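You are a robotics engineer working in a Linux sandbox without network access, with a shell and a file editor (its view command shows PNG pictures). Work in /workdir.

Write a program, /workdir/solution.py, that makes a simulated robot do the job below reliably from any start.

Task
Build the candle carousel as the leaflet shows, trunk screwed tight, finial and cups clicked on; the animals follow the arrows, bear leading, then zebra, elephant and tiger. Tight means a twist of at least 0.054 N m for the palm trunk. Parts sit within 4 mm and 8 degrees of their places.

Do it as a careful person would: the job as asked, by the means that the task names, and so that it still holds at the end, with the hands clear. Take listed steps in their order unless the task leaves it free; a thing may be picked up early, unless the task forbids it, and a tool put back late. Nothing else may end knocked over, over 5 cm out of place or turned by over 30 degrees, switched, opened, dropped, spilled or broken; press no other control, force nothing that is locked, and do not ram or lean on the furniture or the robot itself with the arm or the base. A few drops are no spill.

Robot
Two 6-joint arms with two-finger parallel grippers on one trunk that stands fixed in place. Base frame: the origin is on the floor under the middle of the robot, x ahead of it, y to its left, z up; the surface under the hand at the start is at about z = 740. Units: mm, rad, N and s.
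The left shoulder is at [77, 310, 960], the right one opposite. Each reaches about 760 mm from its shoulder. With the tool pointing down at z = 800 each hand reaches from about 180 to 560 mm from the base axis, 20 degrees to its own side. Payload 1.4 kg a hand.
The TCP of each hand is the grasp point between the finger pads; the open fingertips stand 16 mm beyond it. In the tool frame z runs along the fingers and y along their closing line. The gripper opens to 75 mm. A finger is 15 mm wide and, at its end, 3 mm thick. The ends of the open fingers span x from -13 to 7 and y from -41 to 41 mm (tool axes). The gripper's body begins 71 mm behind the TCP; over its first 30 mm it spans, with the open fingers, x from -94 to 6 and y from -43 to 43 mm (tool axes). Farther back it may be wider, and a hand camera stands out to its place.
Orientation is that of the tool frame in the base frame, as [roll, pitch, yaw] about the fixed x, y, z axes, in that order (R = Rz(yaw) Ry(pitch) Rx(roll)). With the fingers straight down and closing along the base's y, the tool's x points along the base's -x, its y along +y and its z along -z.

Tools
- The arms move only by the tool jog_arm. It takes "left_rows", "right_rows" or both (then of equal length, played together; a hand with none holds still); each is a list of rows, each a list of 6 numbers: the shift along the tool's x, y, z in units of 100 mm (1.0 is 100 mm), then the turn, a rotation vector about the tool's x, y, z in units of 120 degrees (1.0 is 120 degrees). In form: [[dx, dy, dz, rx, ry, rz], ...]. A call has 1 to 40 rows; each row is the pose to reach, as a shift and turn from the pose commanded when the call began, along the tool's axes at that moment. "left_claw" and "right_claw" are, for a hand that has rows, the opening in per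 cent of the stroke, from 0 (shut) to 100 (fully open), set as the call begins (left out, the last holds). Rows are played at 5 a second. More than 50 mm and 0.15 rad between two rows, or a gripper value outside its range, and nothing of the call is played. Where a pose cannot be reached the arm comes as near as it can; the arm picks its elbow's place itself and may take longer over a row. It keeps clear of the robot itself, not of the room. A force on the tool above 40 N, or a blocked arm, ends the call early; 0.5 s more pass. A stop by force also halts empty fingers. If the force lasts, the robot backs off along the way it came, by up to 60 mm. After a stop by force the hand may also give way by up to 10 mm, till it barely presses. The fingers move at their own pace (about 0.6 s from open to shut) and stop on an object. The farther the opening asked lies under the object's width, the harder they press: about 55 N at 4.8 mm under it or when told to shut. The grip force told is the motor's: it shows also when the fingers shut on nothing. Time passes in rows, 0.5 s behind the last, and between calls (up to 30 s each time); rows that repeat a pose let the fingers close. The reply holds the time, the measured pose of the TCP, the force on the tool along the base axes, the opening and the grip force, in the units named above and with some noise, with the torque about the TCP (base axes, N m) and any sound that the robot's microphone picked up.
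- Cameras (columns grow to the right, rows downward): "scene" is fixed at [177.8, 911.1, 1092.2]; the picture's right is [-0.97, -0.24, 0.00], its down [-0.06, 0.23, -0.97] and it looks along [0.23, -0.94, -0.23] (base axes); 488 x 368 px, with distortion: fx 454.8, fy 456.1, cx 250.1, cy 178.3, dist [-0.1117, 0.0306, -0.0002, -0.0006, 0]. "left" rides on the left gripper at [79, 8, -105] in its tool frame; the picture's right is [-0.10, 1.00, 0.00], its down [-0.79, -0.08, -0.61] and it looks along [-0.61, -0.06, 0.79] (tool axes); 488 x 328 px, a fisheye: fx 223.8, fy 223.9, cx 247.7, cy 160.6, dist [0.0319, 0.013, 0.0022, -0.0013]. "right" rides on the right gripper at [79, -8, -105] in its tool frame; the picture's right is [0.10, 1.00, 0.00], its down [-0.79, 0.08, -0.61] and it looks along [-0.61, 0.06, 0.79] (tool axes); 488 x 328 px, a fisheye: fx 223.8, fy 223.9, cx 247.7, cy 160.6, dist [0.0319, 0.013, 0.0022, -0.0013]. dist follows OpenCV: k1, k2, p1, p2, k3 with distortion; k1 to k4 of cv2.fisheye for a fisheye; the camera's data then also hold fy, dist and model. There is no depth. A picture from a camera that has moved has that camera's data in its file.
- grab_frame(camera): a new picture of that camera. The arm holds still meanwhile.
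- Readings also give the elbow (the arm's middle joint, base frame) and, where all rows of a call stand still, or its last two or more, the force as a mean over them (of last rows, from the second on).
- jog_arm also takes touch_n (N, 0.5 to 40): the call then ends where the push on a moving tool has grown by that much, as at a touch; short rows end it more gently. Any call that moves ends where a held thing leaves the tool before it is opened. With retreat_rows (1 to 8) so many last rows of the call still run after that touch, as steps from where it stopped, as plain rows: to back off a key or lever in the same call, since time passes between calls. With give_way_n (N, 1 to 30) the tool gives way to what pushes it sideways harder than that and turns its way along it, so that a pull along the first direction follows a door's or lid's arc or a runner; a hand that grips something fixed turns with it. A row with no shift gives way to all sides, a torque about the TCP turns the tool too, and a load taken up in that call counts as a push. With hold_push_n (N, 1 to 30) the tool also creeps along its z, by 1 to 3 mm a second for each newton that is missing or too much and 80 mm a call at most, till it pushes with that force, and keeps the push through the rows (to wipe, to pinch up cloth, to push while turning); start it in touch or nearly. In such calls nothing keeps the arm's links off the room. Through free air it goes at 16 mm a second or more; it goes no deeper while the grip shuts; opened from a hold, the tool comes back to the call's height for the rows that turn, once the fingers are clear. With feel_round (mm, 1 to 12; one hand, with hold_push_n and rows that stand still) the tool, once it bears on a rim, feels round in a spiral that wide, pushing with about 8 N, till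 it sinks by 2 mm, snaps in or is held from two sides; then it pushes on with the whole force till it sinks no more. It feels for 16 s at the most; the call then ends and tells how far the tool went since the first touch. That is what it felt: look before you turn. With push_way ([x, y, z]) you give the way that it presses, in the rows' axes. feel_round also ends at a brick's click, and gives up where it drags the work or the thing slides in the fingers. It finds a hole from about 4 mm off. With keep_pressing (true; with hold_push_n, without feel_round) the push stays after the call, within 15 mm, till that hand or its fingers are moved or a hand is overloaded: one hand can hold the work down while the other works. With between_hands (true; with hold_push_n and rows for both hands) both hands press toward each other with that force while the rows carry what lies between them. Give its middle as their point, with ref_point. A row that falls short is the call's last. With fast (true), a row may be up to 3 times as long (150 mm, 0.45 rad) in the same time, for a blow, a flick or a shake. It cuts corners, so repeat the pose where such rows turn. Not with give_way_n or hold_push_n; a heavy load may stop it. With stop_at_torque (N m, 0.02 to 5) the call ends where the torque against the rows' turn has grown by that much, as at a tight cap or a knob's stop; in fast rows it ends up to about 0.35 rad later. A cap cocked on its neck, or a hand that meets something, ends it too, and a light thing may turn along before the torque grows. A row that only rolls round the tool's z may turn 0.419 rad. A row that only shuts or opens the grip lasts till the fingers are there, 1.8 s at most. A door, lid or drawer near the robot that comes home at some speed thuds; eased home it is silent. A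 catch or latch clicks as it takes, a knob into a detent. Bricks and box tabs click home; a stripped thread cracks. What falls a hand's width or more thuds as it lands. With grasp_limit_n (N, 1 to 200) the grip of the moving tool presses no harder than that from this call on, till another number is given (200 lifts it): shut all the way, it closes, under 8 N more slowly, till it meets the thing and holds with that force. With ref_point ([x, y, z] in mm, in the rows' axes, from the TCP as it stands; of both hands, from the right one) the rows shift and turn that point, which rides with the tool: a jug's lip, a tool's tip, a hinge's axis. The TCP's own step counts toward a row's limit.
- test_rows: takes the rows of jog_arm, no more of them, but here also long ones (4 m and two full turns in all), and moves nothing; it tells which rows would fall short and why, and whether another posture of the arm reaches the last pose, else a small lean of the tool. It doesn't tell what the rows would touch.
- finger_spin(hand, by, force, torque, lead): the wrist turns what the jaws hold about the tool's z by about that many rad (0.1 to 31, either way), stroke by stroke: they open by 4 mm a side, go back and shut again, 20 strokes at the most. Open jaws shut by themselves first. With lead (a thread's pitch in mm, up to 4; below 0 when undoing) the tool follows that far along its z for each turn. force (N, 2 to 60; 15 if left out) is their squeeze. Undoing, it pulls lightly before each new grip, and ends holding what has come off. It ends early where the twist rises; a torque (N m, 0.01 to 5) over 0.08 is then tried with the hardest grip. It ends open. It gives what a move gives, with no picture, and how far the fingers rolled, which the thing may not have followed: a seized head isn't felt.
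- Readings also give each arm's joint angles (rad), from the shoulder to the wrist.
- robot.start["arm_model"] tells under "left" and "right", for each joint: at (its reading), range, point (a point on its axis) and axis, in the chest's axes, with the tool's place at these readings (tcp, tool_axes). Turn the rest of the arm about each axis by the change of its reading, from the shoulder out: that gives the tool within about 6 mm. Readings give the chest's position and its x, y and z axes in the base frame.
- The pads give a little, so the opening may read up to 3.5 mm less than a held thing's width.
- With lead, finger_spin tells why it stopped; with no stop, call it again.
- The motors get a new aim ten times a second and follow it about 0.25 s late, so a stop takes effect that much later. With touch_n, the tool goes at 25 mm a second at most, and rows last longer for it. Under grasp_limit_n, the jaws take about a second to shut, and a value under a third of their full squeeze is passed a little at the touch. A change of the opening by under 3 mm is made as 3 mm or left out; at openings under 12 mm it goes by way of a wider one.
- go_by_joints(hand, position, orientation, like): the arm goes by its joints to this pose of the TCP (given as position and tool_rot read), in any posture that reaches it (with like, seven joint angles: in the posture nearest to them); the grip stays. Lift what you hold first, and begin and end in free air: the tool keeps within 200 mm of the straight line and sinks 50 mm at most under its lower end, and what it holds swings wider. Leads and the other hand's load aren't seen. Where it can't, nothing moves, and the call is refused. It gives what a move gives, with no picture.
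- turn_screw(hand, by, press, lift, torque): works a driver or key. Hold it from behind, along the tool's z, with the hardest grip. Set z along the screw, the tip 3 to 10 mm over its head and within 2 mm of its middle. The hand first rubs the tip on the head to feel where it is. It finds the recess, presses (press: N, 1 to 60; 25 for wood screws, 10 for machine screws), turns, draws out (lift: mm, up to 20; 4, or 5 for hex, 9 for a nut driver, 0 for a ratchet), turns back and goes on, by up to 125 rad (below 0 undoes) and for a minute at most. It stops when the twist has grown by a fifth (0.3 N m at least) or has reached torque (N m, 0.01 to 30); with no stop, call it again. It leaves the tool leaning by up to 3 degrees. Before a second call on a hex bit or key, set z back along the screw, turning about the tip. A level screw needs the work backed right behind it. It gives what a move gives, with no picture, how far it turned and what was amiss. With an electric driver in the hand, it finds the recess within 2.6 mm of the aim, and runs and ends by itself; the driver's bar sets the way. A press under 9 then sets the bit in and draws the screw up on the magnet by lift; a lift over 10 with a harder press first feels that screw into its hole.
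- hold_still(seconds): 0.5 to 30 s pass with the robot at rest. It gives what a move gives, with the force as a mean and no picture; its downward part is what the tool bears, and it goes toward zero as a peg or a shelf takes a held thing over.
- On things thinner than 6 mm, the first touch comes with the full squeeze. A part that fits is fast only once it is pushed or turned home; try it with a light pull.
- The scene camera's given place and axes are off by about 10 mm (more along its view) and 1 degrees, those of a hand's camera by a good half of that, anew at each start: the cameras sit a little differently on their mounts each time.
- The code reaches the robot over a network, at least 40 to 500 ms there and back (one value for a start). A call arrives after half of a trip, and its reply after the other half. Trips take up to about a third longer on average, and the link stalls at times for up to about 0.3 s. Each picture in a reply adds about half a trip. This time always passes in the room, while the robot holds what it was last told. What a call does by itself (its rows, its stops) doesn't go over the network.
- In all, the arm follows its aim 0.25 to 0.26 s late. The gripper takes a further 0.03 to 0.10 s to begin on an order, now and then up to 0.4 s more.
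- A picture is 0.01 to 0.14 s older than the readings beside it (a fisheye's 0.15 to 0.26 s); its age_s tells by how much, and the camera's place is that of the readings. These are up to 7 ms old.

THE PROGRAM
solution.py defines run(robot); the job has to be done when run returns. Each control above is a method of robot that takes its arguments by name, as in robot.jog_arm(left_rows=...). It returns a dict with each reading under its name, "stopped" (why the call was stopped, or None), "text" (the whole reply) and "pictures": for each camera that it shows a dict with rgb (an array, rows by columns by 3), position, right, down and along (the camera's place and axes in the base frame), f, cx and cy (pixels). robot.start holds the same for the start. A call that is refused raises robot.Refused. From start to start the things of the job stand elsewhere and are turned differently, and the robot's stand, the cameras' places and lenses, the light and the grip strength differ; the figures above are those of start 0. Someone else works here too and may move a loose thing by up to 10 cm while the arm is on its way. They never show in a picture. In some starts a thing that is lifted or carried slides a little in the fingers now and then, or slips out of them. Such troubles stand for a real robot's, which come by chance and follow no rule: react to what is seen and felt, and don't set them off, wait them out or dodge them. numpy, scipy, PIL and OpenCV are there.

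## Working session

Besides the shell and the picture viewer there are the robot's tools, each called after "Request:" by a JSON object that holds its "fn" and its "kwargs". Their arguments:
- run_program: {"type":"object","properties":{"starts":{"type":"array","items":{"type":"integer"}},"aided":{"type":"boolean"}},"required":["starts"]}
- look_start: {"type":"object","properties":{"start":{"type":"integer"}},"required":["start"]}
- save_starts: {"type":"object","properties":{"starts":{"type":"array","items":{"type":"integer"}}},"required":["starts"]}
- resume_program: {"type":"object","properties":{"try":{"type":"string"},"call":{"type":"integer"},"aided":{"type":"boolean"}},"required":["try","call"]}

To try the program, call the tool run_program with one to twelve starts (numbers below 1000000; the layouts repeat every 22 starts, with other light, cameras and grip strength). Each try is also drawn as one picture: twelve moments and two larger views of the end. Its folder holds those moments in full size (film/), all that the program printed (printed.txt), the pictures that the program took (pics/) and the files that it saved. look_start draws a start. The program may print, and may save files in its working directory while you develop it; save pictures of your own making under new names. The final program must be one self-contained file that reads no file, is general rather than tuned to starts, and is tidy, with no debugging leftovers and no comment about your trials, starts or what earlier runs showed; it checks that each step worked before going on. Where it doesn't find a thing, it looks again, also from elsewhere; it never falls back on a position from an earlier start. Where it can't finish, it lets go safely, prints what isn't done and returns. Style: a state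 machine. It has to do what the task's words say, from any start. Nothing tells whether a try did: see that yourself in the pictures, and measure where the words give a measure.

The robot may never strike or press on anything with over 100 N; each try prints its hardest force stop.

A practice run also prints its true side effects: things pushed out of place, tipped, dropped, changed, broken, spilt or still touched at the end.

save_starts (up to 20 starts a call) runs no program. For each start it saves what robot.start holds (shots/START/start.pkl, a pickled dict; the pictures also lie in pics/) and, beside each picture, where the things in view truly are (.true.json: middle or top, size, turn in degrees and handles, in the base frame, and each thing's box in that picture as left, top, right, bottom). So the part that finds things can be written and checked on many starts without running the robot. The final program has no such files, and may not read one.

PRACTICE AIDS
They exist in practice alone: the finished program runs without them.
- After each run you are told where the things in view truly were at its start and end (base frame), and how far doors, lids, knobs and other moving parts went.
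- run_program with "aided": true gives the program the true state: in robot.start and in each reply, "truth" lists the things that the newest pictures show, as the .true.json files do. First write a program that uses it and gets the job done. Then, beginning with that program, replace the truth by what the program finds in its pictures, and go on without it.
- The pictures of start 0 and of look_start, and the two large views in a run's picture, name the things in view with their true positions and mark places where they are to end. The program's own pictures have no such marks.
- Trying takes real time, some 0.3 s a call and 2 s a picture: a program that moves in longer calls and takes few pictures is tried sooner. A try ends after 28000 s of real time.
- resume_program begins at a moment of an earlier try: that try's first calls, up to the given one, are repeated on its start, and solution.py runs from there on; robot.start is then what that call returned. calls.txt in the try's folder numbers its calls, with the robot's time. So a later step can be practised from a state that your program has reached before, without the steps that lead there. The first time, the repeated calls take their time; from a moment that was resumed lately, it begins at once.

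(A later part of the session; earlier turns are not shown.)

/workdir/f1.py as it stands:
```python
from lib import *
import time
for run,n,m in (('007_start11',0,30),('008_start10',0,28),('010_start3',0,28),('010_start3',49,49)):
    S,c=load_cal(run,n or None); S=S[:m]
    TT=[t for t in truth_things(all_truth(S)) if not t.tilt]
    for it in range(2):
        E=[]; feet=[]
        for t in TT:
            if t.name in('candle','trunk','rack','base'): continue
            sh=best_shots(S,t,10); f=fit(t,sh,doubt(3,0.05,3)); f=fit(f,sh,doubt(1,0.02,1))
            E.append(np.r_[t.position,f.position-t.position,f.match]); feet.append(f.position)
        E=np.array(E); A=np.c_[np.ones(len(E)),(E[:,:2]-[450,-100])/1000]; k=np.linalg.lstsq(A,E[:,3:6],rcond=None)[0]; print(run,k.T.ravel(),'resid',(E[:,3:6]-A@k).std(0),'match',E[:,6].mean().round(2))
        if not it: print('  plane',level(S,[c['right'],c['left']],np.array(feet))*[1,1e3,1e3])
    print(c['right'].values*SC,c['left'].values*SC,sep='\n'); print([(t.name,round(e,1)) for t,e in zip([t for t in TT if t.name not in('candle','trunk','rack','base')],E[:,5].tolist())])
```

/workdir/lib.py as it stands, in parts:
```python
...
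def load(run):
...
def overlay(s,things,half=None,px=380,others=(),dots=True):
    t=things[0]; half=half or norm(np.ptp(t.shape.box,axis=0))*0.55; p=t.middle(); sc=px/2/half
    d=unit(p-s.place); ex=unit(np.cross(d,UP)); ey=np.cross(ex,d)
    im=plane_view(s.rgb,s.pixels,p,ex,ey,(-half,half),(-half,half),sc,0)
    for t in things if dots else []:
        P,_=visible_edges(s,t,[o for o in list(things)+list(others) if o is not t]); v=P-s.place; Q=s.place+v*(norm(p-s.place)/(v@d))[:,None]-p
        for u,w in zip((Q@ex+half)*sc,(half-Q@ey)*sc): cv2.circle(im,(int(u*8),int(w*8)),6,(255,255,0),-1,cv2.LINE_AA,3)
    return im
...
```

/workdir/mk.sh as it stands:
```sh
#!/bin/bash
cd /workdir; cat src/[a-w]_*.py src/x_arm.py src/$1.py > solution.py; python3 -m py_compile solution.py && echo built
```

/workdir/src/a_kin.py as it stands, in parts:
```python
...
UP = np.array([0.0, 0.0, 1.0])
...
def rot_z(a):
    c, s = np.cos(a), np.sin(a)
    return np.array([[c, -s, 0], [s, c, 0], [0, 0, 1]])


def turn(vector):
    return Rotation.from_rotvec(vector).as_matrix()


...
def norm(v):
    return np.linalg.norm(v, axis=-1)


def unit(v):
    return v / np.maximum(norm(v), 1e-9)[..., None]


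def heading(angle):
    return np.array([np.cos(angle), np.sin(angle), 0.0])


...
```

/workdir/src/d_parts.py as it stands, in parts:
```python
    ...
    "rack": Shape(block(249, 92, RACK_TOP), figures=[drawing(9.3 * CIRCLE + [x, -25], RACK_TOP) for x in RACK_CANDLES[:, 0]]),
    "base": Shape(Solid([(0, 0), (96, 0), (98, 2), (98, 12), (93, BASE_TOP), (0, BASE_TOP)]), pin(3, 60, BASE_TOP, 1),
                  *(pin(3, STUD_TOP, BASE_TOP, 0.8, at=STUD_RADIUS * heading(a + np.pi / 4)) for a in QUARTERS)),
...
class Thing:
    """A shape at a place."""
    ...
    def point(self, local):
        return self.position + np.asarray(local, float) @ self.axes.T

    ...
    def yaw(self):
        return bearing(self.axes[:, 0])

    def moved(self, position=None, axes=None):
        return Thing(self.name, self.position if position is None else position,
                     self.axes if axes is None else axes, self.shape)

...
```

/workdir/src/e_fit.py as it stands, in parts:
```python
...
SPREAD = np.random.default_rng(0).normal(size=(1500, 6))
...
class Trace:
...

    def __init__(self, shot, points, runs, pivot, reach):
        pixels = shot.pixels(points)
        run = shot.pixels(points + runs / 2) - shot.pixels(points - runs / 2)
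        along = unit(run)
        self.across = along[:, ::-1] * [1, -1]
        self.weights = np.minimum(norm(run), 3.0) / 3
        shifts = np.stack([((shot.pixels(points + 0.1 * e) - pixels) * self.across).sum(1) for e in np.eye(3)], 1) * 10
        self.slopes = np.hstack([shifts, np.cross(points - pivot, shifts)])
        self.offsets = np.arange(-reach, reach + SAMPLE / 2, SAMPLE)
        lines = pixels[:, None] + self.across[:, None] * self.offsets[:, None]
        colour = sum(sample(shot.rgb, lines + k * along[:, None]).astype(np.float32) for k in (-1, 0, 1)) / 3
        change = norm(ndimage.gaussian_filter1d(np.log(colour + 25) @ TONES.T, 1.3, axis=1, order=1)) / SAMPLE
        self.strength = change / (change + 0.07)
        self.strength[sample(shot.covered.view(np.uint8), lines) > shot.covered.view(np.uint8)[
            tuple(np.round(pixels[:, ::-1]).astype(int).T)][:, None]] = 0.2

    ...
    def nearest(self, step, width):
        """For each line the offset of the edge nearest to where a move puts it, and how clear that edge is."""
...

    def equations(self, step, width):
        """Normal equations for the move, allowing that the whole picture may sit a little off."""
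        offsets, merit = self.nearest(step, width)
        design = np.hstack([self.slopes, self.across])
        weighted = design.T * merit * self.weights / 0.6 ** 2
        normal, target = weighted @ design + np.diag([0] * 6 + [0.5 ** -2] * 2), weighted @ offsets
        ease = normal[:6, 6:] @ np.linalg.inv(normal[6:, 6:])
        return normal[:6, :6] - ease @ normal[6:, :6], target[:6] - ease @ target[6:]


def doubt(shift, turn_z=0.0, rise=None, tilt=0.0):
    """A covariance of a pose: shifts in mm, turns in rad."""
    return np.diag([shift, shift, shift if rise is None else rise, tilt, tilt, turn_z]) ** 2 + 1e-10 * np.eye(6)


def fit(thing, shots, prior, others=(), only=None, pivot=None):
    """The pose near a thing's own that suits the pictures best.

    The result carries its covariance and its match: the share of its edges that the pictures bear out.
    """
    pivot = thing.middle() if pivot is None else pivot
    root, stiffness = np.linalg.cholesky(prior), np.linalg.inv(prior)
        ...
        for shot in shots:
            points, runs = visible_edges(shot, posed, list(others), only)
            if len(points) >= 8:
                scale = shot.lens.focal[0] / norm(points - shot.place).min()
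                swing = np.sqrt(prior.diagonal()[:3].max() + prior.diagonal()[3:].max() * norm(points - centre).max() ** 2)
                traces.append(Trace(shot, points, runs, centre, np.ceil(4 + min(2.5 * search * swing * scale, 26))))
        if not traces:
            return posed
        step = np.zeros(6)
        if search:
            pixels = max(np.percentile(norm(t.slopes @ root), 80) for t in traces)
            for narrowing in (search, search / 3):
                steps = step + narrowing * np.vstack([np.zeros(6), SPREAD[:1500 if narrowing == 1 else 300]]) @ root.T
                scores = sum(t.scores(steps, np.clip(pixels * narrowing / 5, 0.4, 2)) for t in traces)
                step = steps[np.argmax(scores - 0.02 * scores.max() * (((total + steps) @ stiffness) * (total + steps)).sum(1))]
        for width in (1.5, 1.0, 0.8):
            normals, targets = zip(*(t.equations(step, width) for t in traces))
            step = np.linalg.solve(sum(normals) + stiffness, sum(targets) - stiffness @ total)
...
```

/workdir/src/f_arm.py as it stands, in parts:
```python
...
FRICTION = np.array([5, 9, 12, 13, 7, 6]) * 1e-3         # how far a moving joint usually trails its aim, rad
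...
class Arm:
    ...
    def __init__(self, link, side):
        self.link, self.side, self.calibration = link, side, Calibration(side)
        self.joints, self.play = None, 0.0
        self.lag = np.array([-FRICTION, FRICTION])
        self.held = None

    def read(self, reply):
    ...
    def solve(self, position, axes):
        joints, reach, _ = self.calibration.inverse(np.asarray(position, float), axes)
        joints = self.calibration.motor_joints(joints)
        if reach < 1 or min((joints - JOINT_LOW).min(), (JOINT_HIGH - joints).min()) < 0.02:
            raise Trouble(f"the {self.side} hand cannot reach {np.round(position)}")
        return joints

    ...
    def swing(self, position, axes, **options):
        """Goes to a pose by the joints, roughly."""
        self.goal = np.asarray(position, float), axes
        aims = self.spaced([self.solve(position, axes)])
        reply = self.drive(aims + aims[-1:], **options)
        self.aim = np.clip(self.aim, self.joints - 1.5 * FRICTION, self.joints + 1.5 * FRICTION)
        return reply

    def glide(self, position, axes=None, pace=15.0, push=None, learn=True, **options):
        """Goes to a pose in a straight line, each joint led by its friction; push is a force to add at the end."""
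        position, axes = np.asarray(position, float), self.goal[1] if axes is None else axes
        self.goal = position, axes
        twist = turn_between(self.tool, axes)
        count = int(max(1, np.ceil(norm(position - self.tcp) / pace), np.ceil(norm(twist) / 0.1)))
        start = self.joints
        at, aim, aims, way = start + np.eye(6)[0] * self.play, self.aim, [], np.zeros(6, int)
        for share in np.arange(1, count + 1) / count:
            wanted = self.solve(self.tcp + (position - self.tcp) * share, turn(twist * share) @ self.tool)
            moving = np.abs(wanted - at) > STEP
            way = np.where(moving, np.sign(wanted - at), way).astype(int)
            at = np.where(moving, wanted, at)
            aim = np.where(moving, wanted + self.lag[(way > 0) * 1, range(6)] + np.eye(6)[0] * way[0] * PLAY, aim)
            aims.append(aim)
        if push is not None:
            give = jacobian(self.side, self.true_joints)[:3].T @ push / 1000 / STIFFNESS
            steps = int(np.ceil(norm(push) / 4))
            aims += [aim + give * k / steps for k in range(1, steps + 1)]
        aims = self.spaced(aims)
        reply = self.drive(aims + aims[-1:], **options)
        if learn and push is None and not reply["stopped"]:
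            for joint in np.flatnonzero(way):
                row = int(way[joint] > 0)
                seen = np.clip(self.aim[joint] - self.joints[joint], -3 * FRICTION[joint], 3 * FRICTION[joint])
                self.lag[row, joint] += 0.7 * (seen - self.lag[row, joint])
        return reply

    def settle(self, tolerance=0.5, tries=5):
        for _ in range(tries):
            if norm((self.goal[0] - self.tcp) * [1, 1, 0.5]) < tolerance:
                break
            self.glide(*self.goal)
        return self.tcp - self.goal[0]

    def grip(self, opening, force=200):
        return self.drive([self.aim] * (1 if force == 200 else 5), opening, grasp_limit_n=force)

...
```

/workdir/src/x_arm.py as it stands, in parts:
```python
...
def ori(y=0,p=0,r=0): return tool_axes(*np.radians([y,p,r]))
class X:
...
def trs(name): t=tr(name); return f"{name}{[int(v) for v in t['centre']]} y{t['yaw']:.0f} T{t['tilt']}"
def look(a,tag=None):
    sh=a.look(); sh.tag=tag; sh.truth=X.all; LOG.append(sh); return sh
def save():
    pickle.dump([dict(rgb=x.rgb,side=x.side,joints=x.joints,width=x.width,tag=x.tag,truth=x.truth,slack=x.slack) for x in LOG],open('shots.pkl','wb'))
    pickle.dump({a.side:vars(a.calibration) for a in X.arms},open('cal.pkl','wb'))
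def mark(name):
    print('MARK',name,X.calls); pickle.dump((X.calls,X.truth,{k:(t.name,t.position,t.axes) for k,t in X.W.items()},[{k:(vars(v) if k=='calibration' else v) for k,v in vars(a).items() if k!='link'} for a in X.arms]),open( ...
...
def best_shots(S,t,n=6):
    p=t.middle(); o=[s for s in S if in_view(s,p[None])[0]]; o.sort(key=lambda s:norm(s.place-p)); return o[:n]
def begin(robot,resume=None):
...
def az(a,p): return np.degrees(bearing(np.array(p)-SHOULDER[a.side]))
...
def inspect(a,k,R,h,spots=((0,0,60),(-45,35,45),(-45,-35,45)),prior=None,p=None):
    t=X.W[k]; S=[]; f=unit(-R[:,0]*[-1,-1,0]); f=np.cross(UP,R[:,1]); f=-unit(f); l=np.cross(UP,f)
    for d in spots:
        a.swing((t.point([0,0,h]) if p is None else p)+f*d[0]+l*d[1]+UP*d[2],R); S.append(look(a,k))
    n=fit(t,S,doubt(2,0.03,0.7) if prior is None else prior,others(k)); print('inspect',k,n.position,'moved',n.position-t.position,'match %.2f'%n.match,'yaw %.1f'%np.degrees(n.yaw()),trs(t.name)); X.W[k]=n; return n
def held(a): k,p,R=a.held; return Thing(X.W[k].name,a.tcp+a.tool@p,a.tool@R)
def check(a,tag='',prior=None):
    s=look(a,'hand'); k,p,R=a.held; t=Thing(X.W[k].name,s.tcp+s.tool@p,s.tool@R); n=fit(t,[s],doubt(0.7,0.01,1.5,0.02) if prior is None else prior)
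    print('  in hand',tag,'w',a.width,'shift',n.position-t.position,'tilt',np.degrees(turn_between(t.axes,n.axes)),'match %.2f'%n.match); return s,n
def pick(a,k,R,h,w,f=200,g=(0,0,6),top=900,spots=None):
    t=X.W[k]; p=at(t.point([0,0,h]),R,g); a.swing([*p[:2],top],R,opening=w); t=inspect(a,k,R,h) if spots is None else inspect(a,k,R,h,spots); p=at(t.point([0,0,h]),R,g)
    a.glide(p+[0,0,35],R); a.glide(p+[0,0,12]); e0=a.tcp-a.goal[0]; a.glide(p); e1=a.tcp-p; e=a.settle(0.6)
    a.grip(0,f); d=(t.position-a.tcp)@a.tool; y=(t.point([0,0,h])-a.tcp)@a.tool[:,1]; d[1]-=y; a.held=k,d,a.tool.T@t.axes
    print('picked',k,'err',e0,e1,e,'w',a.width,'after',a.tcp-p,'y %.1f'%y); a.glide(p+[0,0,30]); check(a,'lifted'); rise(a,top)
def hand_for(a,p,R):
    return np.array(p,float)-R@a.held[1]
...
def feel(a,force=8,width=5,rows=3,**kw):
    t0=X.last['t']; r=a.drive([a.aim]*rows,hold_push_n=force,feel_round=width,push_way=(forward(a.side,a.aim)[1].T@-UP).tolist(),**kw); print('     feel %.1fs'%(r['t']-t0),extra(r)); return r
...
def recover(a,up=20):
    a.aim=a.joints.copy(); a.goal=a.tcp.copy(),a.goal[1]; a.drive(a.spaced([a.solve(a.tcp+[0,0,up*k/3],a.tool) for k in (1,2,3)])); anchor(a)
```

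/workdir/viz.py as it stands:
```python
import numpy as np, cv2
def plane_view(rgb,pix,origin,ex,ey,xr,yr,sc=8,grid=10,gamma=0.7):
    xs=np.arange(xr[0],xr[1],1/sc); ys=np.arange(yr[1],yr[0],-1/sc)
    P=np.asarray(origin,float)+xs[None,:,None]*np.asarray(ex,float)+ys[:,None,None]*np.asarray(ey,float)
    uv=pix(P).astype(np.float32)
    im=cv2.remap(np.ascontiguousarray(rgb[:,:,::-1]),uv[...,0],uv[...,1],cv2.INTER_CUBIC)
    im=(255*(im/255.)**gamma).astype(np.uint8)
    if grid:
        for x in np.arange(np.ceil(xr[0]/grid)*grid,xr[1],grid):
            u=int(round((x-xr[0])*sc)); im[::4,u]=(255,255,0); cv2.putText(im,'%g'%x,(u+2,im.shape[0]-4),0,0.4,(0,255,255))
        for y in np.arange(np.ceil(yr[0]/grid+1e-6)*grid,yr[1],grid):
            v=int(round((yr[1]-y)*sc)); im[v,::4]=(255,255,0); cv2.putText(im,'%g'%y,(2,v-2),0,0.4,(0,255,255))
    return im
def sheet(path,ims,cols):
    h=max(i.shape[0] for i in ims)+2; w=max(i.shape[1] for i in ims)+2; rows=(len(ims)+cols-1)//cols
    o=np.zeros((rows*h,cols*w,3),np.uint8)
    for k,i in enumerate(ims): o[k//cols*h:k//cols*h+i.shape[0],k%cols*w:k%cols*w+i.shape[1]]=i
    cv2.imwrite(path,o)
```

View /workdir/v/a.png

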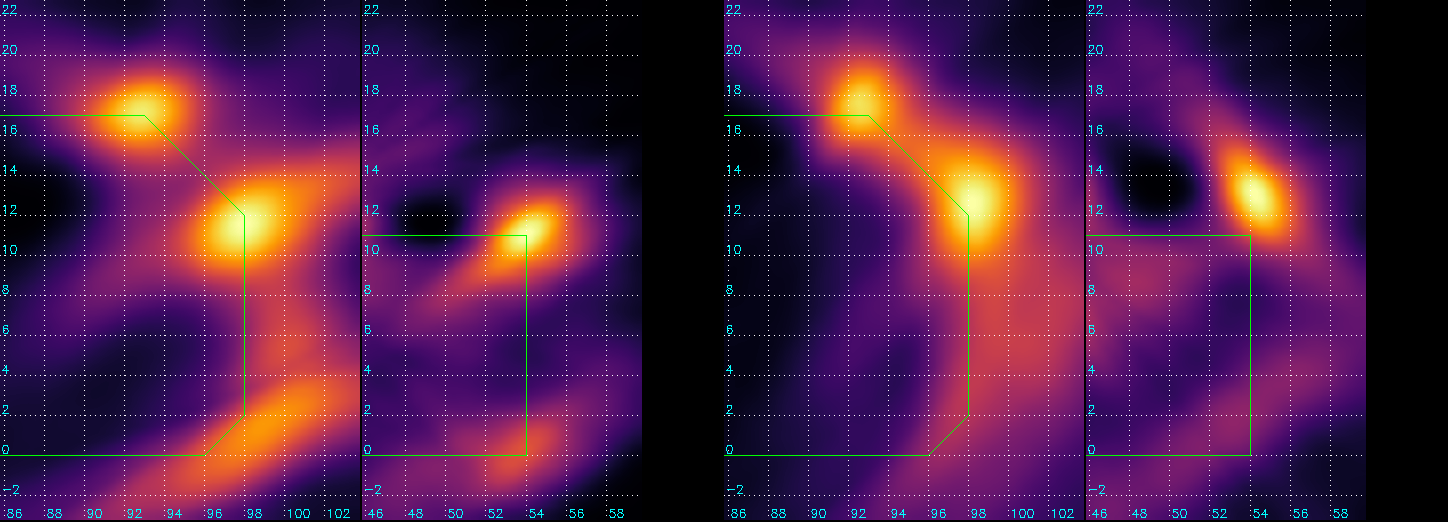

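```bash
cd /workdir && sed -i 's/Solid(\[(0, 0), (96, 0), (98, 2), (98, 12)/Solid([(0, 0), (98, 0), (98, 12)/' src/d_parts.py && cat > f2.py <<'E'
from prof import *
S,c=load('011_start10'); B=[s for s in S if s.tag=='base']
t=Thing('base',[433.2,-113.,740],rot_z(np.radians(-90)))
rim=lambda p:norm(p[:,:2]-t.position[:2])>88
sp=lambda p:norm(p[:,:2]-t.position[:2])<20
stud=lambda p:~rim(p)&~sp(p)
for nm,o in (('all',None),('rim',rim),('spindle',sp),('stud',stud)):
    for sh in [B]+[[s] for s in B]+[[s for s in S if s.tag=='hand'][-1:]]:
        f=fit(t,sh,doubt(2,0.03,0.01),only=o); print(nm,len(sh),f.position,'%.2f %.0f'%(f.match,f.evidence),np.degrees(f.yaw()).round(1))
f=fit(t,best_shots(S[:28],t,10),doubt(2,0.03,0.01),only=rim); print(f.position,f.match)
ims=[]
for s in B:
    for p,h in ((t.point([0,0,42]),26),(t.point(78*heading(np.pi*3/4)+[0,0,22]),10),(t.point(78*heading(np.pi*5/4)+[0,0,22]),10),(t.point(78*heading(np.pi/4)+[0,0,22]),10)):
        d=unit(p-s.place); ex=unit(np.cross(d,UP)); ims.append(plane_view(s.rgb,s.pixels,p,ex,np.cross(ex,d),(-h,h),(-h,h),130/h,0))
sheet('v/a.png',ims,4)
E
time python3 f2.py
```

```text
all 3 [ 431.9  -111.16  740.  ] 0.35 994 -89.7
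all 1 [ 431.64 -111.69  740.  ] 0.37 281 -89.9
all 1 [ 431.6  -112.27  740.  ] 0.35 360 -89.9
all 1 [ 432.84 -112.09  740.  ] 0.69 352 -89.9
all 1 [ 432.2  -114.02  740.  ] 0.60 270 -89.9
rim 3 [ 432.54 -111.99  740.  ] 0.49 749 -90.1
rim 1 [ 432.9  -112.96  740.  ] 0.79 207 -90.0
rim 1 [ 431.87 -112.3   740.  ] 0.31 272 -89.9
rim 1 [ 433.05 -112.1   740.  ] 0.77 269 -90.2
rim 1 [ 432.47 -113.49  740.  ] 0.69 189 -90.0
spindle 3 [ 433.41 -112.87  740.  ] 0.58 103 -90.4
spindle 1 [ 432.5  -113.32  740.  ] 0.66 34 -90.0
spindle 1 [ 434.62 -113.2   740.  ] 0.69 35 -90.2
spindle 1 [ 433.94 -111.91  740.  ] 0.65 34 -90.0
spindle 1 [ 434.61 -113.14  740.  ] 0.49 41 -90.0
stud 3 [ 432.39 -113.56  740.  ] 0.61 141 -90.1
stud 1 [ 431.7  -113.55  740.  ] 0.64 39 -90.1
stud 1 [ 432.75 -113.43  740.  ] 0.63 54 -90.0
stud 1 [ 432.68 -113.41  740.  ] 0.61 49 -90.0
stud 1 [ 432.18 -113.46  740.  ] 0.62 41 -90.3
[ 433.7 -111.9  740. ] 0.5459155321500503
real	0m1.380s
user	0m2.318s
sys	0m0.076s
```

View /workdir/v/a.png

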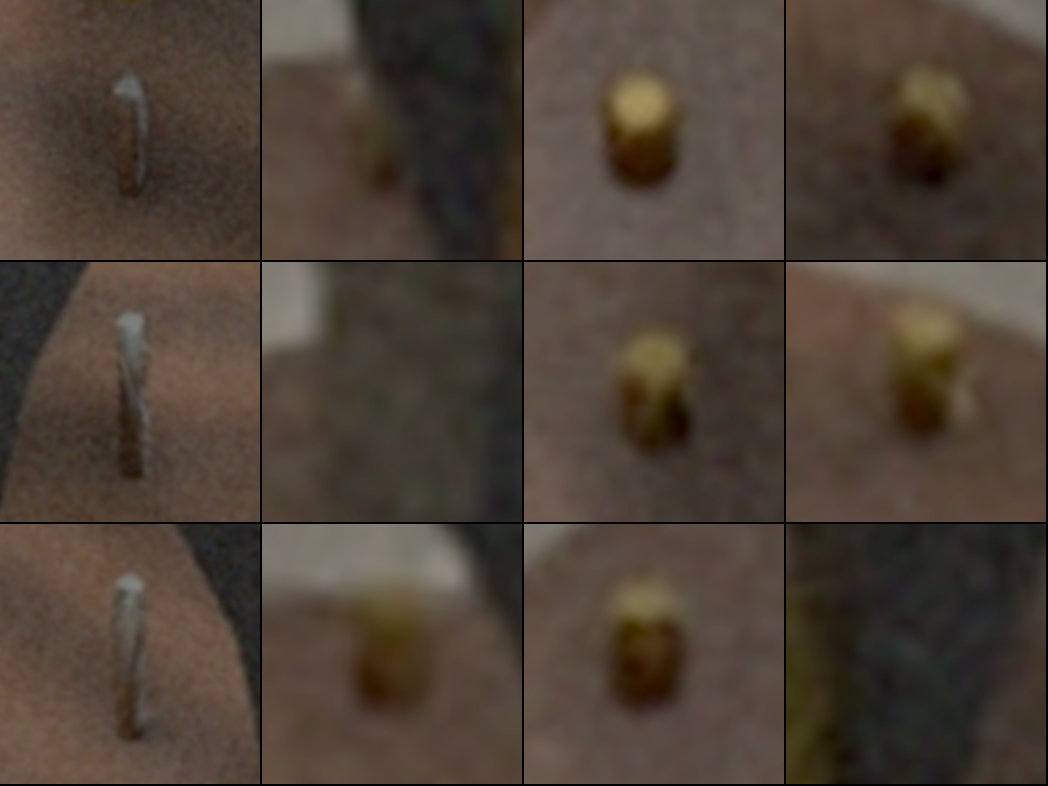

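```bash
cd /workdir && python3 - <<'E'
s=open('src/e_fit.py').read()
a=s.index('    def equations'); b=s.index('def doubt')
s=s[:a]+'''    def equations(self, step, width):
        """Normal equations for the move, from the edges nearest to where a move puts them."""
        offsets, merit = self.nearest(step, width)
        weighted = self.slopes.T * merit * self.weights / 0.6 ** 2
        return weighted @ self.slopes, weighted @ offsets


def refine(traces, step, stiffness, total):
    """Pulls a move onto the edges, each picture being allowed to sit a little off; gives merit, move and stiffness."""
    own = np.zeros((len(traces), 6))
    for width in (1.5, 1.0, 0.8):
        normals, targets = map(np.array, zip(*(t.equations(step + o, width) for t, o in zip(traces, own))))
        give = np.linalg.inv(normals[:, :3, :3] + [np.eye(3) / t.wobble ** 2 for t in traces])
        ease = normals[:, :, :3] @ give
        normal = (normals - ease @ normals[:, :3]).sum(0) + stiffness
        step = np.linalg.solve(normal, (targets - np.matvec(ease, targets[:, :3])).sum(0) - stiffness @ total)
        own[:, :3] = np.matvec(give, targets[:, :3] - normals[:, :3] @ step)
    return sum(t.nearest(step + o, 0.8)[1] @ t.weights for t, o in zip(traces, own)), step, normal


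'''+s[b:]
s=s.replace("def __init__(self, shot, points, runs, pivot, reach):\n        pixels","def __init__(self, shot, points, runs, pivot, reach):\n        self.wobble = 0.2 + 0.002 * norm(pivot - shot.place)\n        pixels")
a=s.index("        step = np.zeros(6)\n        if search:")
s=s[:a]+'''        starts = [np.zeros(6)]
        if search:
            steps = search * SPREAD @ root.T
            pixels = search * np.median([np.percentile(norm(t.slopes @ root), 80) for t in traces])
            scores = sum(t.scores(steps, np.clip(pixels / 6, 0.4, 1.5)) for t in traces)
            for _ in range(5 if search == 1 else 2):
                best = np.argmax(scores)
                starts.append(steps[best])
                scores[norm(SPREAD @ root.T @ traces[0].slopes[::7].T - steps[best] @ traces[0].slopes[::7].T / search)
                       < 0.0] = -np.inf
        posed.evidence = sum(t.weights.sum() for t in traces)
'''
s=s[:s.index("        starts = [np.zeros(6)]")]+'''        starts = [np.zeros(6)]
        if search:
            steps = search * SPREAD @ root.T
            lines = np.vstack([t.slopes for t in traces])
            apart = lines.T @ lines / len(lines)
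            scores = sum(t.scores(steps, np.clip(search * np.sqrt(np.trace(apart @ prior)) / 5, 0.4, 1.5)) for t in traces)
            for _ in range(5 if search == 1 else 2):
                starts.append(steps[np.argmax(scores)])
                scores[((steps - starts[-1]) @ apart * (steps - starts[-1])).sum(1) < 1.5] = -np.inf
        merit, step, normal = max((refine(traces, start, stiffness, total) for start in starts),
                                  key=lambda r: r[0] * (1 - 0.01 * (total + r[1]) @ stiffness @ (total + r[1])))
        total += step
        posed = thing.moved(pivot + total[:3] + turn(total[3:]) @ (thing.position - pivot), turn(total[3:]) @ thing.axes)
        posed.evidence = sum(t.weights.sum() for t in traces)
        posed.match, posed.covariance = merit / posed.evidence, np.linalg.inv(normal)
    return posed
'''
open('src/e_fit.py','w').write(s)
E
sed -i '/^ims=\[\]/,$d' f2.py; time python3 f2.py; time python3 f1.py
```

```text
all 3 [ 433.19 -113.11  740.  ] 0.75 990 -90.0
all 1 [ 432.8  -113.33  740.  ] 0.78 279 -90.2
all 1 [ 433.64 -113.42  740.  ] 0.72 359 -89.9
all 1 [ 433.25 -112.43  740.  ] 0.74 353 -90.0
all 1 [ 433.08 -113.55  740.  ] 0.76 271 -90.0
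rim 3 [ 433.23 -113.08  740.  ] 0.78 747 -90.3
rim 1 [ 432.82 -113.33  740.  ] 0.83 208 -90.0
rim 1 [ 433.67 -113.43  740.  ] 0.75 272 -89.7
rim 1 [ 433.26 -112.38  740.  ] 0.77 269 -89.9
rim 1 [ 433.12 -113.49  740.  ] 0.84 189 -90.0
spindle 3 [ 433.63 -112.9   740.  ] 0.66 102 -90.3
spindle 1 [ 432.75 -113.33  740.  ] 0.68 34 -90.0
spindle 1 [ 434.66 -113.28  740.  ] 0.69 35 -90.1
spindle 1 [ 434.01 -111.95  740.  ] 0.66 34 -90.0
spindle 1 [ 433.8  -113.34  740.  ] 0.52 41 -90.0
stud 3 [ 432.54 -113.44  740.  ] 0.66 141 -90.1
stud 1 [ 432.19 -113.58  740.  ] 0.70 38 -90.0
stud 1 [ 432.97 -113.39  740.  ] 0.66 54 -90.0
stud 1 [ 432.76 -113.13  740.  ] 0.67 49 -90.1
stud 1 [ 432.61 -113.83  740.  ] 0.72 41 -89.9
[ 432.98 -113.92  740.  ] 0.832408587131697
007_start11 [ 0.99  3.64  1.04  0.62 -1.38 -0.79 -0.12 -3.06 -1.46] resid [0.72 0.41 1.2 ] match 0.7
  plane [-0.34 -5.43  0.15]
007_start11 [ 0.85  3.54  1.29  0.66 -1.1  -0.91  0.22  2.93 -1.83] resid [0.77 0.41 1.19] match 0.7
[ 1.41 -5.51 -7.42 76.71 -8.01  8.07 -1.36 -1.25 -2.61 -7.02 -1.96 -0.08 -1.59  0.84 -0.67 -2.13 -8.77]
[  2.48   3.48  -5.08  19.42  -5.06  -2.36  -0.83  -8.42   4.45   8.85  -7.43   2.91  -0.8   -0.77  -0.1    1.27 -14.06]
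[('collar', -1.7), ('turntable', 2.7), ('tiger', 0.5), ('elephant', 1.0), ('zebra', 0.0), ('bear', 0.3), ('crown', -0.2), ('fan', -1.3), ('cup', -1.8), ('cup', -0.5)]
008_start10 [-0.48  2.65  1.45  0.51  1.58  0.02 -1.21 -2.56  0.82] resid [0.72 0.33 1.17] match 0.71
  plane [-1.54 -3.35  3.37]
008_start10 [-0.58  2.43  1.78  0.61  1.85 -0.17  0.32  1.07 -2.86] resid [0.77 0.38 1.26] match 0.71
[  2.46   5.58  -4.65  43.8    4.2  -33.19  -8.3   10.21   5.25  -0.49  -0.08   0.36  -1.09   0.69   2.02  -3.96 -12.81]
[ 1.2  -1.56 -1.15 20.28 -4.46 -1.81  4.54  2.63 -4.32 -3.17 -1.33 -0.54 -0.39  0.8  -0.47 -2.37 -5.88]
[('collar', -0.7), ('turntable', 3.3), ('tiger', 0.5), ('elephant', 0.0), ('zebra', 2.0), ('bear', -0.2), ('crown', -0.4), ('fan', 0.1), ('cup', -1.7)]
010_start3 [ -3.17   3.35  -1.92   0.38   1.85   2.13  -2.71 -11.9    4.52] resid [0.28 0.5  1.06] match 0.8
  plane [ -2.48 -12.23   5.38]
010_start3 [-3.62 -0.06 -1.87  0.63  4.03  2.19 -0.19  4.12 -0.83] resid [0.35 0.52 1.04] match 0.8
[  2.9   11.99  -5.4   96.38  14.65 -56.52   6.7    3.74  -3.61   6.02   8.66   4.75  -3.05   0.7    0.87  -8.33 -17.92]
[  1.02  13.29 -11.43   1.27   2.11 -15.46   5.82   2.24 -11.04   2.09  -2.59   0.98  -2.39   1.69  -0.17  -4.23 -18.56]
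[('collar', -0.9), ('turntable', 1.1), ('tiger', -0.4), ('elephant', 0.5), ('zebra', 0.8), ('bear', 0.3), ('crown', -0.1), ('fan', -0.6), ('cup', -3.0)]
010_start3 [ -2.14   3.72  -4.5    1.07   0.8    2.2   -2.49 -12.14   4.47] resid [0.38 0.48 0.54] match 0.77
  plane [ -2.53 -11.85   4.4 ]
010_start3 [-2.63 -0.13 -4.33  1.23  1.65  2.11  0.01  1.08 -0.16] resid [0.42 0.46 0.51] match 0.77
[  2.59  10.84  -1.92  93.79  13.17 -56.73   6.64   4.01  -3.32   5.37   7.73   4.72  -2.85   0.64   1.08  -7.23 -16.36]
[  0.84  12.63   4.37 -13.66   1.5  -15.85   5.35   2.69 -11.07   2.04  -2.31   1.12  -2.42   1.32   0.01  -2.86 -19.36]
[('collar', -0.7), ('turntable', 0.3), ('tiger', -0.0), ('elephant', 0.6), ('zebra', 0.6), ('bear', 0.4), ('crown', 0.4), ('fan', -0.4), ('cup', -0.6), ('cup', -0.7)]
real	0m1.499s
user	0m2.568s
sys	0m0.108s

real	0m29.847s
user	0m57.070s
sys	0m0.116s
```

```bash
cd /workdir && python3 - <<'E'
s=open('src/x_arm.py').read()
s=s.replace("doubt(2,0.03,0.7)","doubt(2,0.03,0.4)")
s=s.replace("""'match %.2f'%n.match); return s,n""","""'match %.2f'%n.match)
    if update and n.match>0.45: a.held=k,(n.position-s.tcp)@s.tool,s.tool.T@n.axes
    return s,n""").replace("def check(a,tag='',prior=None):","def check(a,tag='',prior=None,update=False):").replace("doubt(0.7,0.01,1.5,0.02)","doubt(0.6,0.01,0.8,0.02)").replace("check(a,'lifted')","check(a,'lifted',update=True)")
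s+='''
def release(a,w,up=40):
    k=a.held[0]; X.W[k]=held(a); a.aim=np.clip(a.aim,a.joints-FRICTION,a.joints+FRICTION); a.grip(w); a.held=None; a.glide(a.tcp+[0,0,up],learn=False); print('released',trs(X.W[k].name))
'''
open('src/x_arm.py','w').write(s)
s=open('src/f_arm.py').read()
s=s.replace("np.array([-FRICTION, FRICTION])","np.array([-FRICTION, FRICTION]) / 2").replace("+= 0.7 * (seen","+= 0.4 * (seen")
open('src/f_arm.py','w').write(s)
E
cat > src/x_e9.py <<'E'
def run(robot):
    try:
        a,b=begin(robot); W=X.W
        R=ori(az(a,W['collar'].position),10); pick(a,'collar',R,9,45,g=(0,0,7),top=850)
        R=ori(az(a,W['base'].position),10); a.swing([*W['base'].position[:2],850],R); B=inspect(a,'base',R,60,((0,0,50),(-50,50,40),(-50,-50,40)))
        mark('collar'); t=hand_for(a,B.point([0,0,60]),R)
        for o in [(0,0),(2.5,0),(0,2.5),(-3.5,0),(0,-4),(3,4)]:
            q=t+[*o,0]; a.glide(q+[0,0,20],R); a.glide(q+[0,0,3]); p0=a.tcp.copy()
            feel(a); print(o,'from',p0-t,'to',a.tcp-t,'F',a.force,'w',a.width,trs('base'))
            if o!=(3,4): recover(a,t[2]+25-a.tcp[2]); check(a)
        mark('on')
    finally: save()
E
./mk.sh x_e9
```

```text
built
```

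Request:
{"fn": "run_program", "kwargs": {"starts": [32], "aided": true}}

```text
start 32: the program ran to its end; ended at 239 s after 118 calls; force stops 0; side effects: carousel collar is still touched; picture: runs/014_start32/film.png
truly, at the start (base frame, mm): carousel base middle [433.0, -115.0, 770.0], turned -90.0 degrees; brass collar middle [355.0, -245.0, 748.0], turned 118.0 degrees; carousel turntable middle [556.0, -384.0, 761.0], turned 95.0 degrees; wooden tiger middle [368.0, 178.0, 758.0], turned 9.0 degrees; wooden elephant middle [629.0, 182.0, 760.0], turned 52.0 degrees; wooden zebra middle [260.0, -157.0, 763.0], turned 68.0 degrees; wooden bear middle [292.0, -47.0, 758.0], turned -60.0 degrees; palm crown middle [284.0, -294.0, 751.0], turned 97.0 degrees; carousel fan middle [407.0, -352.0, 754.0], turned 95.0 degrees; thin red candle middle [318.0, 106.0, 779.0], turned 84.0 degrees; thin red candle middle [368.0, 101.0, 779.0], turned 84.0 degrees; thin red candle middle [417.0, 96.0, 779.0], turned 84.0 degrees; thin red candle middle [467.0, 91.0, 779.0], turned 84.0 degrees; palm trunk middle [517.0, 36.0, 813.0], turned 84.0 degrees; brass finial middle [492.0, 175.0, 750.0], turned 9.0 degrees; candle cup middle [603.0, 104.0, 755.0], turned -146.0 degrees
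truly, at the end (base frame, mm): carousel base middle [434.0, -115.0, 770.0], turned -90.0 degrees; brass collar middle [436.0, -111.0, 808.0], turned 137.0 degrees; carousel turntable middle [556.0, -384.0, 761.0], turned 95.0 degrees; wooden tiger middle [368.0, 178.0, 758.0], turned 9.0 degrees; wooden elephant middle [629.0, 182.0, 760.0], turned 52.0 degrees; wooden zebra middle [260.0, -157.0, 763.0], turned 68.0 degrees; wooden bear middle [292.0, -47.0, 758.0], turned -60.0 degrees; palm crown middle [284.0, -294.0, 751.0], turned 97.0 degrees; carousel fan middle [407.0, -352.0, 754.0], turned 95.0 degrees; thin red candle middle [318.0, 106.0, 779.0], turned 84.0 degrees; thin red candle middle [368.0, 101.0, 779.0], turned 84.0 degrees; thin red candle middle [417.0, 96.0, 779.0], turned 84.0 degrees; thin red candle middle [467.0, 91.0, 779.0], turned 84.0 degrees; palm trunk middle [517.0, 36.0, 813.0], turned 84.0 degrees; brass finial middle [492.0, 175.0, 750.0], turned 9.0 degrees; candle cup middle [603.0, 104.0, 755.0], turned -146.0 degrees
the right hand cannot reach [ 340 -230 1060]
the left hand cannot reach [ 340  230 1060]
level [-1.9 -4.9  3.5]
MARK cal 60
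inspect collar [ 355.1 -244.7  739.6] moved [ 2.3  1.1 -0.3] match 0.79 yaw 118.2 collar[355, -245, 748] y118 T0
picked collar err [-2.1  0.4  0.2] [-1.9 -0.2  0. ] [-0.2 -0.1  0.6] w 17.7 after [ 0.2 -0.2  0. ] y 0.2
  in hand lifted w 17.7 shift [ 1.1  0.6 -1.6] tilt [-0.   2.3  0. ] match 0.79
inspect base [ 433.1 -114.   740.3] moved [1.  1.  0.4] match 0.76 yaw -90.0 base[433, -115, 770] y-90 T0
MARK collar 85
     feel 20.1s ['the right tool went since the first touch: [0.0, -0.5, 0.3]']
(0, 0) from [0.3 0.4 1.4] to [ -0.1   0.7 -45. ] F [0.3 0.8 8.8] w 17.7 base[433, -115, 770] y-90 T0
  in hand  w 17.7 shift [ 0.7  0.4 -0.7] tilt [-0.5  0.1  0. ] match 0.79
     feel 20.2s ['the right tool went since the first touch: [-0.4, 0.4, 0.1]']
(2.5, 0) from [ 2.8 -0.6  1.4] to [  0.7   1.8 -45.3] F [-1.9 -2.1  8. ] w 17.7 base[433, -115, 770] y-90 T0
  in hand  w 17.7 shift [ 0.6  0.4 -0.6] tilt [-0.2  0.1  0. ] match 0.77
     feel 20.0s ['the right tool went since the first touch: [-0.1, 0.1, 0.3]']
(0, 2.5) from [0.7 2.1 3. ] to [  0.1   2.  -44.9] F [-1.9 -2.4  8.3] w 17.7 base[433, -115, 770] y-90 T0
  in hand  w 17.7 shift [ 0.6  0.3 -0.6] tilt [-0.6 -0.1  0. ] match 0.75
     feel 17.6s ['the right tool went since the first touch: [0.1, -0.6, -0.3]']
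(-3.5, 0) from [-4.5 -0.5  1.6] to [-4.6  0.3 -3.8] F [-0.1 -0.1  9.5] w 17.7 base[433, -115, 770] y-90 T0
  in hand  w 17.7 shift [ 0.5  0.5 -0.7] tilt [-0.   0.5 -0. ] match 0.77
     feel 17.5s ['the right tool went since the first touch: [0.2, -0.6, -0.3]']
(0, -4) from [ 0.4 -4.   3.3] to [-0.3 -4.6 -3.6] F [ 0.3 -0.3  8.8] w 17.7 base[433, -115, 770] y-90 T0
  in hand  w 17.7 shift [ 0.5  0.3 -0.5] tilt [-0.4  0.   0. ] match 0.76
     feel 17.8s ['the right tool went since the first touch: [-0.1, 0.3, 0.2]']
(3, 4) from [2.6 4.  2.8] to [ 2.2  6.4 -3.5] F [-1.4 -1.7  8.7] w 17.7 base[434, -115, 770] y-90 T0
MARK on 118
```

```bash
cd /workdir && cat >> src/x_arm.py <<'E'
def peck(a,t,R,depth=9,need=4.5,offs=((0,0),(0,0),(2,0),(-2,0),(0,2),(0,-2)),first=20,names=()):
    for o in offs:
        q=t+[*o,0]; a.glide(q+[0,0,first],R); a.glide(q+[0,0,3],pace=8); e=a.settle(0.9,2); p0=a.tcp.copy(); f0=a.force
        a.glide(q-[0,0,depth],pace=4,learn=False); print('  peck',o,'from',p0-t,'to',a.tcp-t,'F',a.force-f0,'w',a.width,*[trs(n) for n in names]); first=12
        if a.tcp[2]-t[2]<-need: return True
def sink(a,z,pace=10):
    a.glide([*a.tcp[:2],z],pace=pace,learn=False); print('  sink',a.tcp-a.goal[0],'F',a.force)
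E
cat > src/x_e10.py <<'E'
def run(robot):
    try:
        a,b=begin(robot,'014_start32/collar'); W=X.W; B=W['base']
        R=ori(az(a,B.position),10); t=hand_for(a,B.point([0,0,60]),R); peck(a,t,R); sink(a,t[2]-41); release(a,30,70)
        R=ori(az(a,W['turntable'].position),15); pick(a,'turntable',R,24,45,g=(0,0,5),top=850,spots=((0,0,70),(-60,50,60),(-60,-50,60)))
        R=ori(az(a,B.position),15); a.swing([*B.position[:2]+[-30,0],880],R); s=look(a,'base'); n=fit(B,[s],doubt(2,0.02,0.3),[held(a),W['collar']]); print(n.position,n.match); check(a); mark('tt')
        t=hand_for(a,B.point([0,0,60]),R)
        for o in [(3,0),(0,-3),(-2,0),(0,2),(0,0)]:
            ok=peck(a,t,R,offs=[o],names=['turntable','base'])
        sink(a,t[2]-29); release(a,36,50); look(a,'tt')
        for d in ((0,0),(-50,50),(-50,-50),(40,0)): a.swing(B.point([0,0,95])+[*d,0],R); look(a,'tt')
        mark('tt_on')
    finally: save()
E
./mk.sh x_e10
```

```text
built
```

Request:
{"fn": "resume_program", "kwargs": {"try": "014_start32", "call": 85, "aided": true}}

```text
start 32: the program ran to its end; ended at 167 s after 62 calls; force stops 0; side effects: none; picture: runs/015_start32/film.png
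truly, at the start (base frame, mm): carousel base middle [433.0, -115.0, 770.0], turned -90.0 degrees; brass collar middle [355.0, -245.0, 748.0], turned 118.0 degrees; carousel turntable middle [556.0, -384.0, 761.0], turned 95.0 degrees; wooden tiger middle [368.0, 178.0, 758.0], turned 9.0 degrees; wooden elephant middle [629.0, 182.0, 760.0], turned 52.0 degrees; wooden zebra middle [260.0, -157.0, 763.0], turned 68.0 degrees; wooden bear middle [292.0, -47.0, 758.0], turned -60.0 degrees; palm crown middle [284.0, -294.0, 751.0], turned 97.0 degrees; carousel fan middle [407.0, -352.0, 754.0], turned 95.0 degrees; thin red candle middle [318.0, 106.0, 779.0], turned 84.0 degrees; thin red candle middle [368.0, 101.0, 779.0], turned 84.0 degrees; thin red candle middle [417.0, 96.0, 779.0], turned 84.0 degrees; thin red candle middle [467.0, 91.0, 779.0], turned 84.0 degrees; palm trunk middle [517.0, 36.0, 813.0], turned 84.0 degrees; brass finial middle [492.0, 175.0, 750.0], turned 9.0 degrees; candle cup middle [603.0, 104.0, 755.0], turned -146.0 degrees
truly, at the end (base frame, mm): carousel base middle [433.0, -115.0, 770.0], turned -90.0 degrees; brass collar middle [433.0, -115.0, 766.0], turned 136.0 degrees; carousel turntable middle [433.0, -115.0, 795.0], turned 131.0 degrees; wooden tiger middle [368.0, 178.0, 758.0], turned 9.0 degrees; wooden elephant middle [629.0, 182.0, 760.0], turned 52.0 degrees; wooden zebra middle [260.0, -157.0, 763.0], turned 68.0 degrees; wooden bear middle [292.0, -47.0, 758.0], turned -60.0 degrees; palm crown middle [284.0, -294.0, 751.0], turned 97.0 degrees; carousel fan middle [407.0, -352.0, 754.0], turned 95.0 degrees; thin red candle middle [318.0, 106.0, 779.0], turned 84.0 degrees; thin red candle middle [368.0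, 101.0, 779.0], turned 84.0 degrees; thin red candle middle [417.0, 96.0, 779.0], turned 84.0 degrees; thin red candle middle [467.0, 91.0, 779.0], turned 84.0 degrees; palm trunk middle [517.0, 36.0, 813.0], turned 84.0 degrees; brass finial middle [492.0, 175.0, 750.0], turned 9.0 degrees; candle cup middle [603.0, 104.0, 755.0], turned -146.0 degrees
  peck (0, 0) from [2.2 1.7 4.5] to [  1.    0.  -10.4] F [-0.8 -0.1  1.1] w 17.7
  sink [-0.2  0.4 -1.2] F [-0.2 -1.1  0.1]
released collar[433, -115, 766] y136 T0
inspect turntable [ 554.6 -384.2  742.3] moved [0.7 0.1 1.2] match 0.78 yaw 95.0 turntable[556, -384, 761] y95 T0
picked turntable err [-0.1 -3.6 -1.2] [-0.  -3.   0.7] [ 0.1 -0.8  0.3] w 18.7 after [-0.6 -0.2 -0.7] y 0.3
  in hand lifted w 18.7 shift [-0.3  0.1  0.9] tilt [-0.3 -0.1 -0.1] match 0.72
[ 433.7 -115.3  740.5] 0.5368304273029602
  in hand  w 18.7 shift [-0.2  0.1  0.1] tilt [0.3 0.2 0.3] match 0.71
MARK tt 115
  peck (3, 0) from [ 1.9 -1.8  1.7] to [ 1.8 -0.5 -0.3] F [-2.3 -1.8  9.5] w 18.7 turntable[437, -115, 821] y131 T0 base[433, -115, 770] y-90 T0
  peck (0, -3) from [ 0.1 -3.5  2.4] to [-0.3 -3.   0.3] F [ 0.1 -2.7  8.1] w 18.7 turntable[434, -118, 821] y131 T0 base[433, -115, 770] y-90 T0
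  peck (-2, 0) from [-1.9 -0.5  3.4] to [-2.1 -0.5 -6.6] F [2.1 1.3 1.4] w 18.7 turntable[433, -115, 814] y131 T0 base[433, -115, 770] y-90 T0
  peck (0, 2) from [0.2 2.6 3.6] to [0.5 2.5 0.3] F [-0.7  0.9  7.4] w 18.7 turntable[435, -112, 821] y131 T0 base[433, -115, 770] y-90 T0
  peck (0, 0) from [-0.2  0.7  3.9] to [-1.  -0.2 -8.7] F [ 0.5 -0.2  0.7] w 18.7 turntable[433, -115, 812] y131 T0 base[433, -115, 770] y-90 T0
  sink [-0.2 -0.7  3.7] F [-1.4 -0.6  2.7]
released turntable[433, -115, 795] y131 T0
MARK tt_on 147
```

```bash
cd /workdir && cat > f2.py <<'E'
from prof import *
S,c=load('015_start32'); print([s.tag for s in S]); B=[s for s in S if s.tag=='turntable']; C=[s for s in S if s.tag=='tt']
t=fit(Thing('turntable',[554.6,-384.2,740],rot_z(np.radians(95))),B,doubt(2,0.03,0.01)); print(t.position,t.match)
u=fit(Thing('turntable',[433,-114,774],rot_z(np.radians(131))),C,doubt(2,0.03,3)); print(u.position,u.match)
sheet('v/a.png',[overlay(s,[x],half=62,px=480,dots=d) for s,x in ((B[0],t),(B[1],t),(C[2],u)) for d in (False,True)][::1],3)
E
time python3 f2.py
```

```text
Traceback (most recent call last):
  File "/workdir/f2.py", line 2, in <module>
    S,c=load('015_start32'); print([s.tag for s in S]); B=[s for s in S if s.tag=='turntable']; C=[s for s in S if s.tag=='tt']
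        ~~~~^^^^^^^^^^^^^^^
  File "/workdir/lib.py", line 13, in load
    j=json.load(open(sorted(glob.glob(f'/workdir/runs/{run}/pics/*_{s}.json'))[0]))
                     ~~~~~~~~~~~~~~~~~~~~~~~~~~~~~~~~~~~~~~~~~~~~~~~~~~~~~~~~~^^^
IndexError: list index out of range

real	0m0.497s
user	0m0.568s
sys	0m0.059s
```

View /workdir/v/a.png

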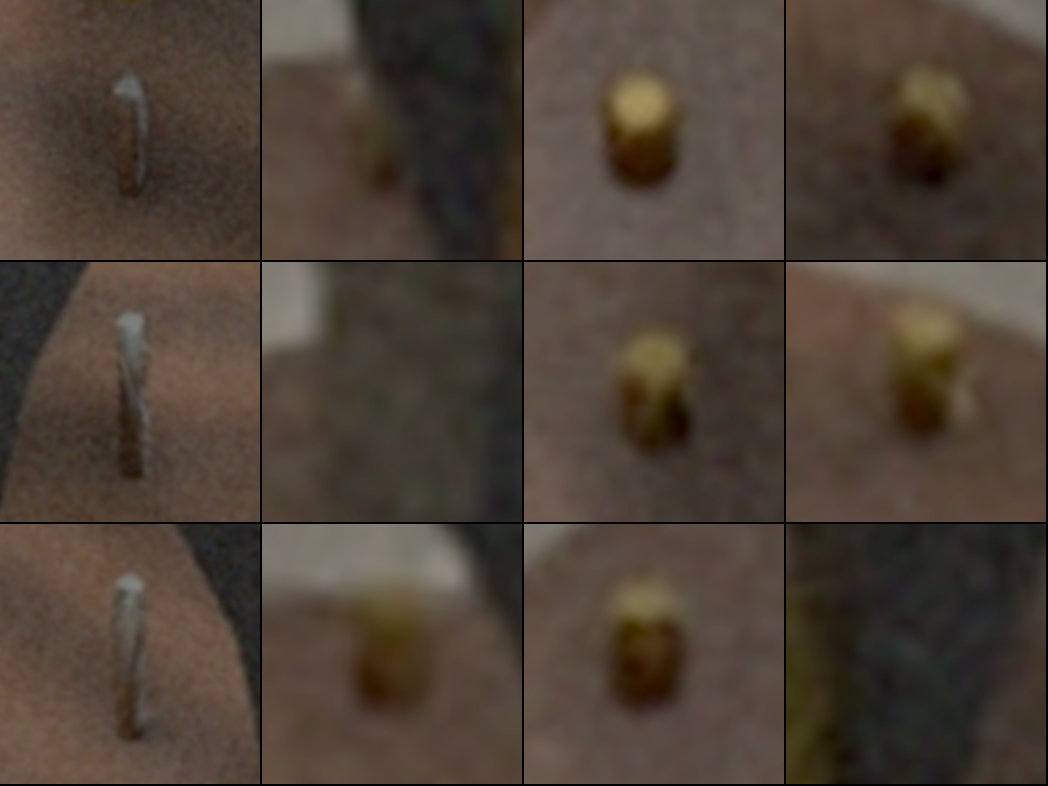

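```bash
cd /workdir && python3 - <<'E'
s=open('lib.py').read()
s=s.replace("""        j=json.load(open(sorted(glob.glob(f'/workdir/runs/{run}/pics/*_{s}.json'))[0]))""","""        j=json.load(open((sorted(glob.glob(f'/workdir/runs/{run}/pics/*_{s}.json'))+[f'/workdir/start0/pics/000_{s}.json'])[0]))""")
open('lib.py','w').write(s)
E
python3 f2.py
```

```text
['turntable', 'turntable', 'turntable', 'hand', 'base', 'hand', 'tt', 'tt', 'tt', 'tt', 'tt']
[ 554.95 -384.23  740.  ] 0.7597949559674829
[ 430.99 -114.78  776.07] 0.7649164242555796
```

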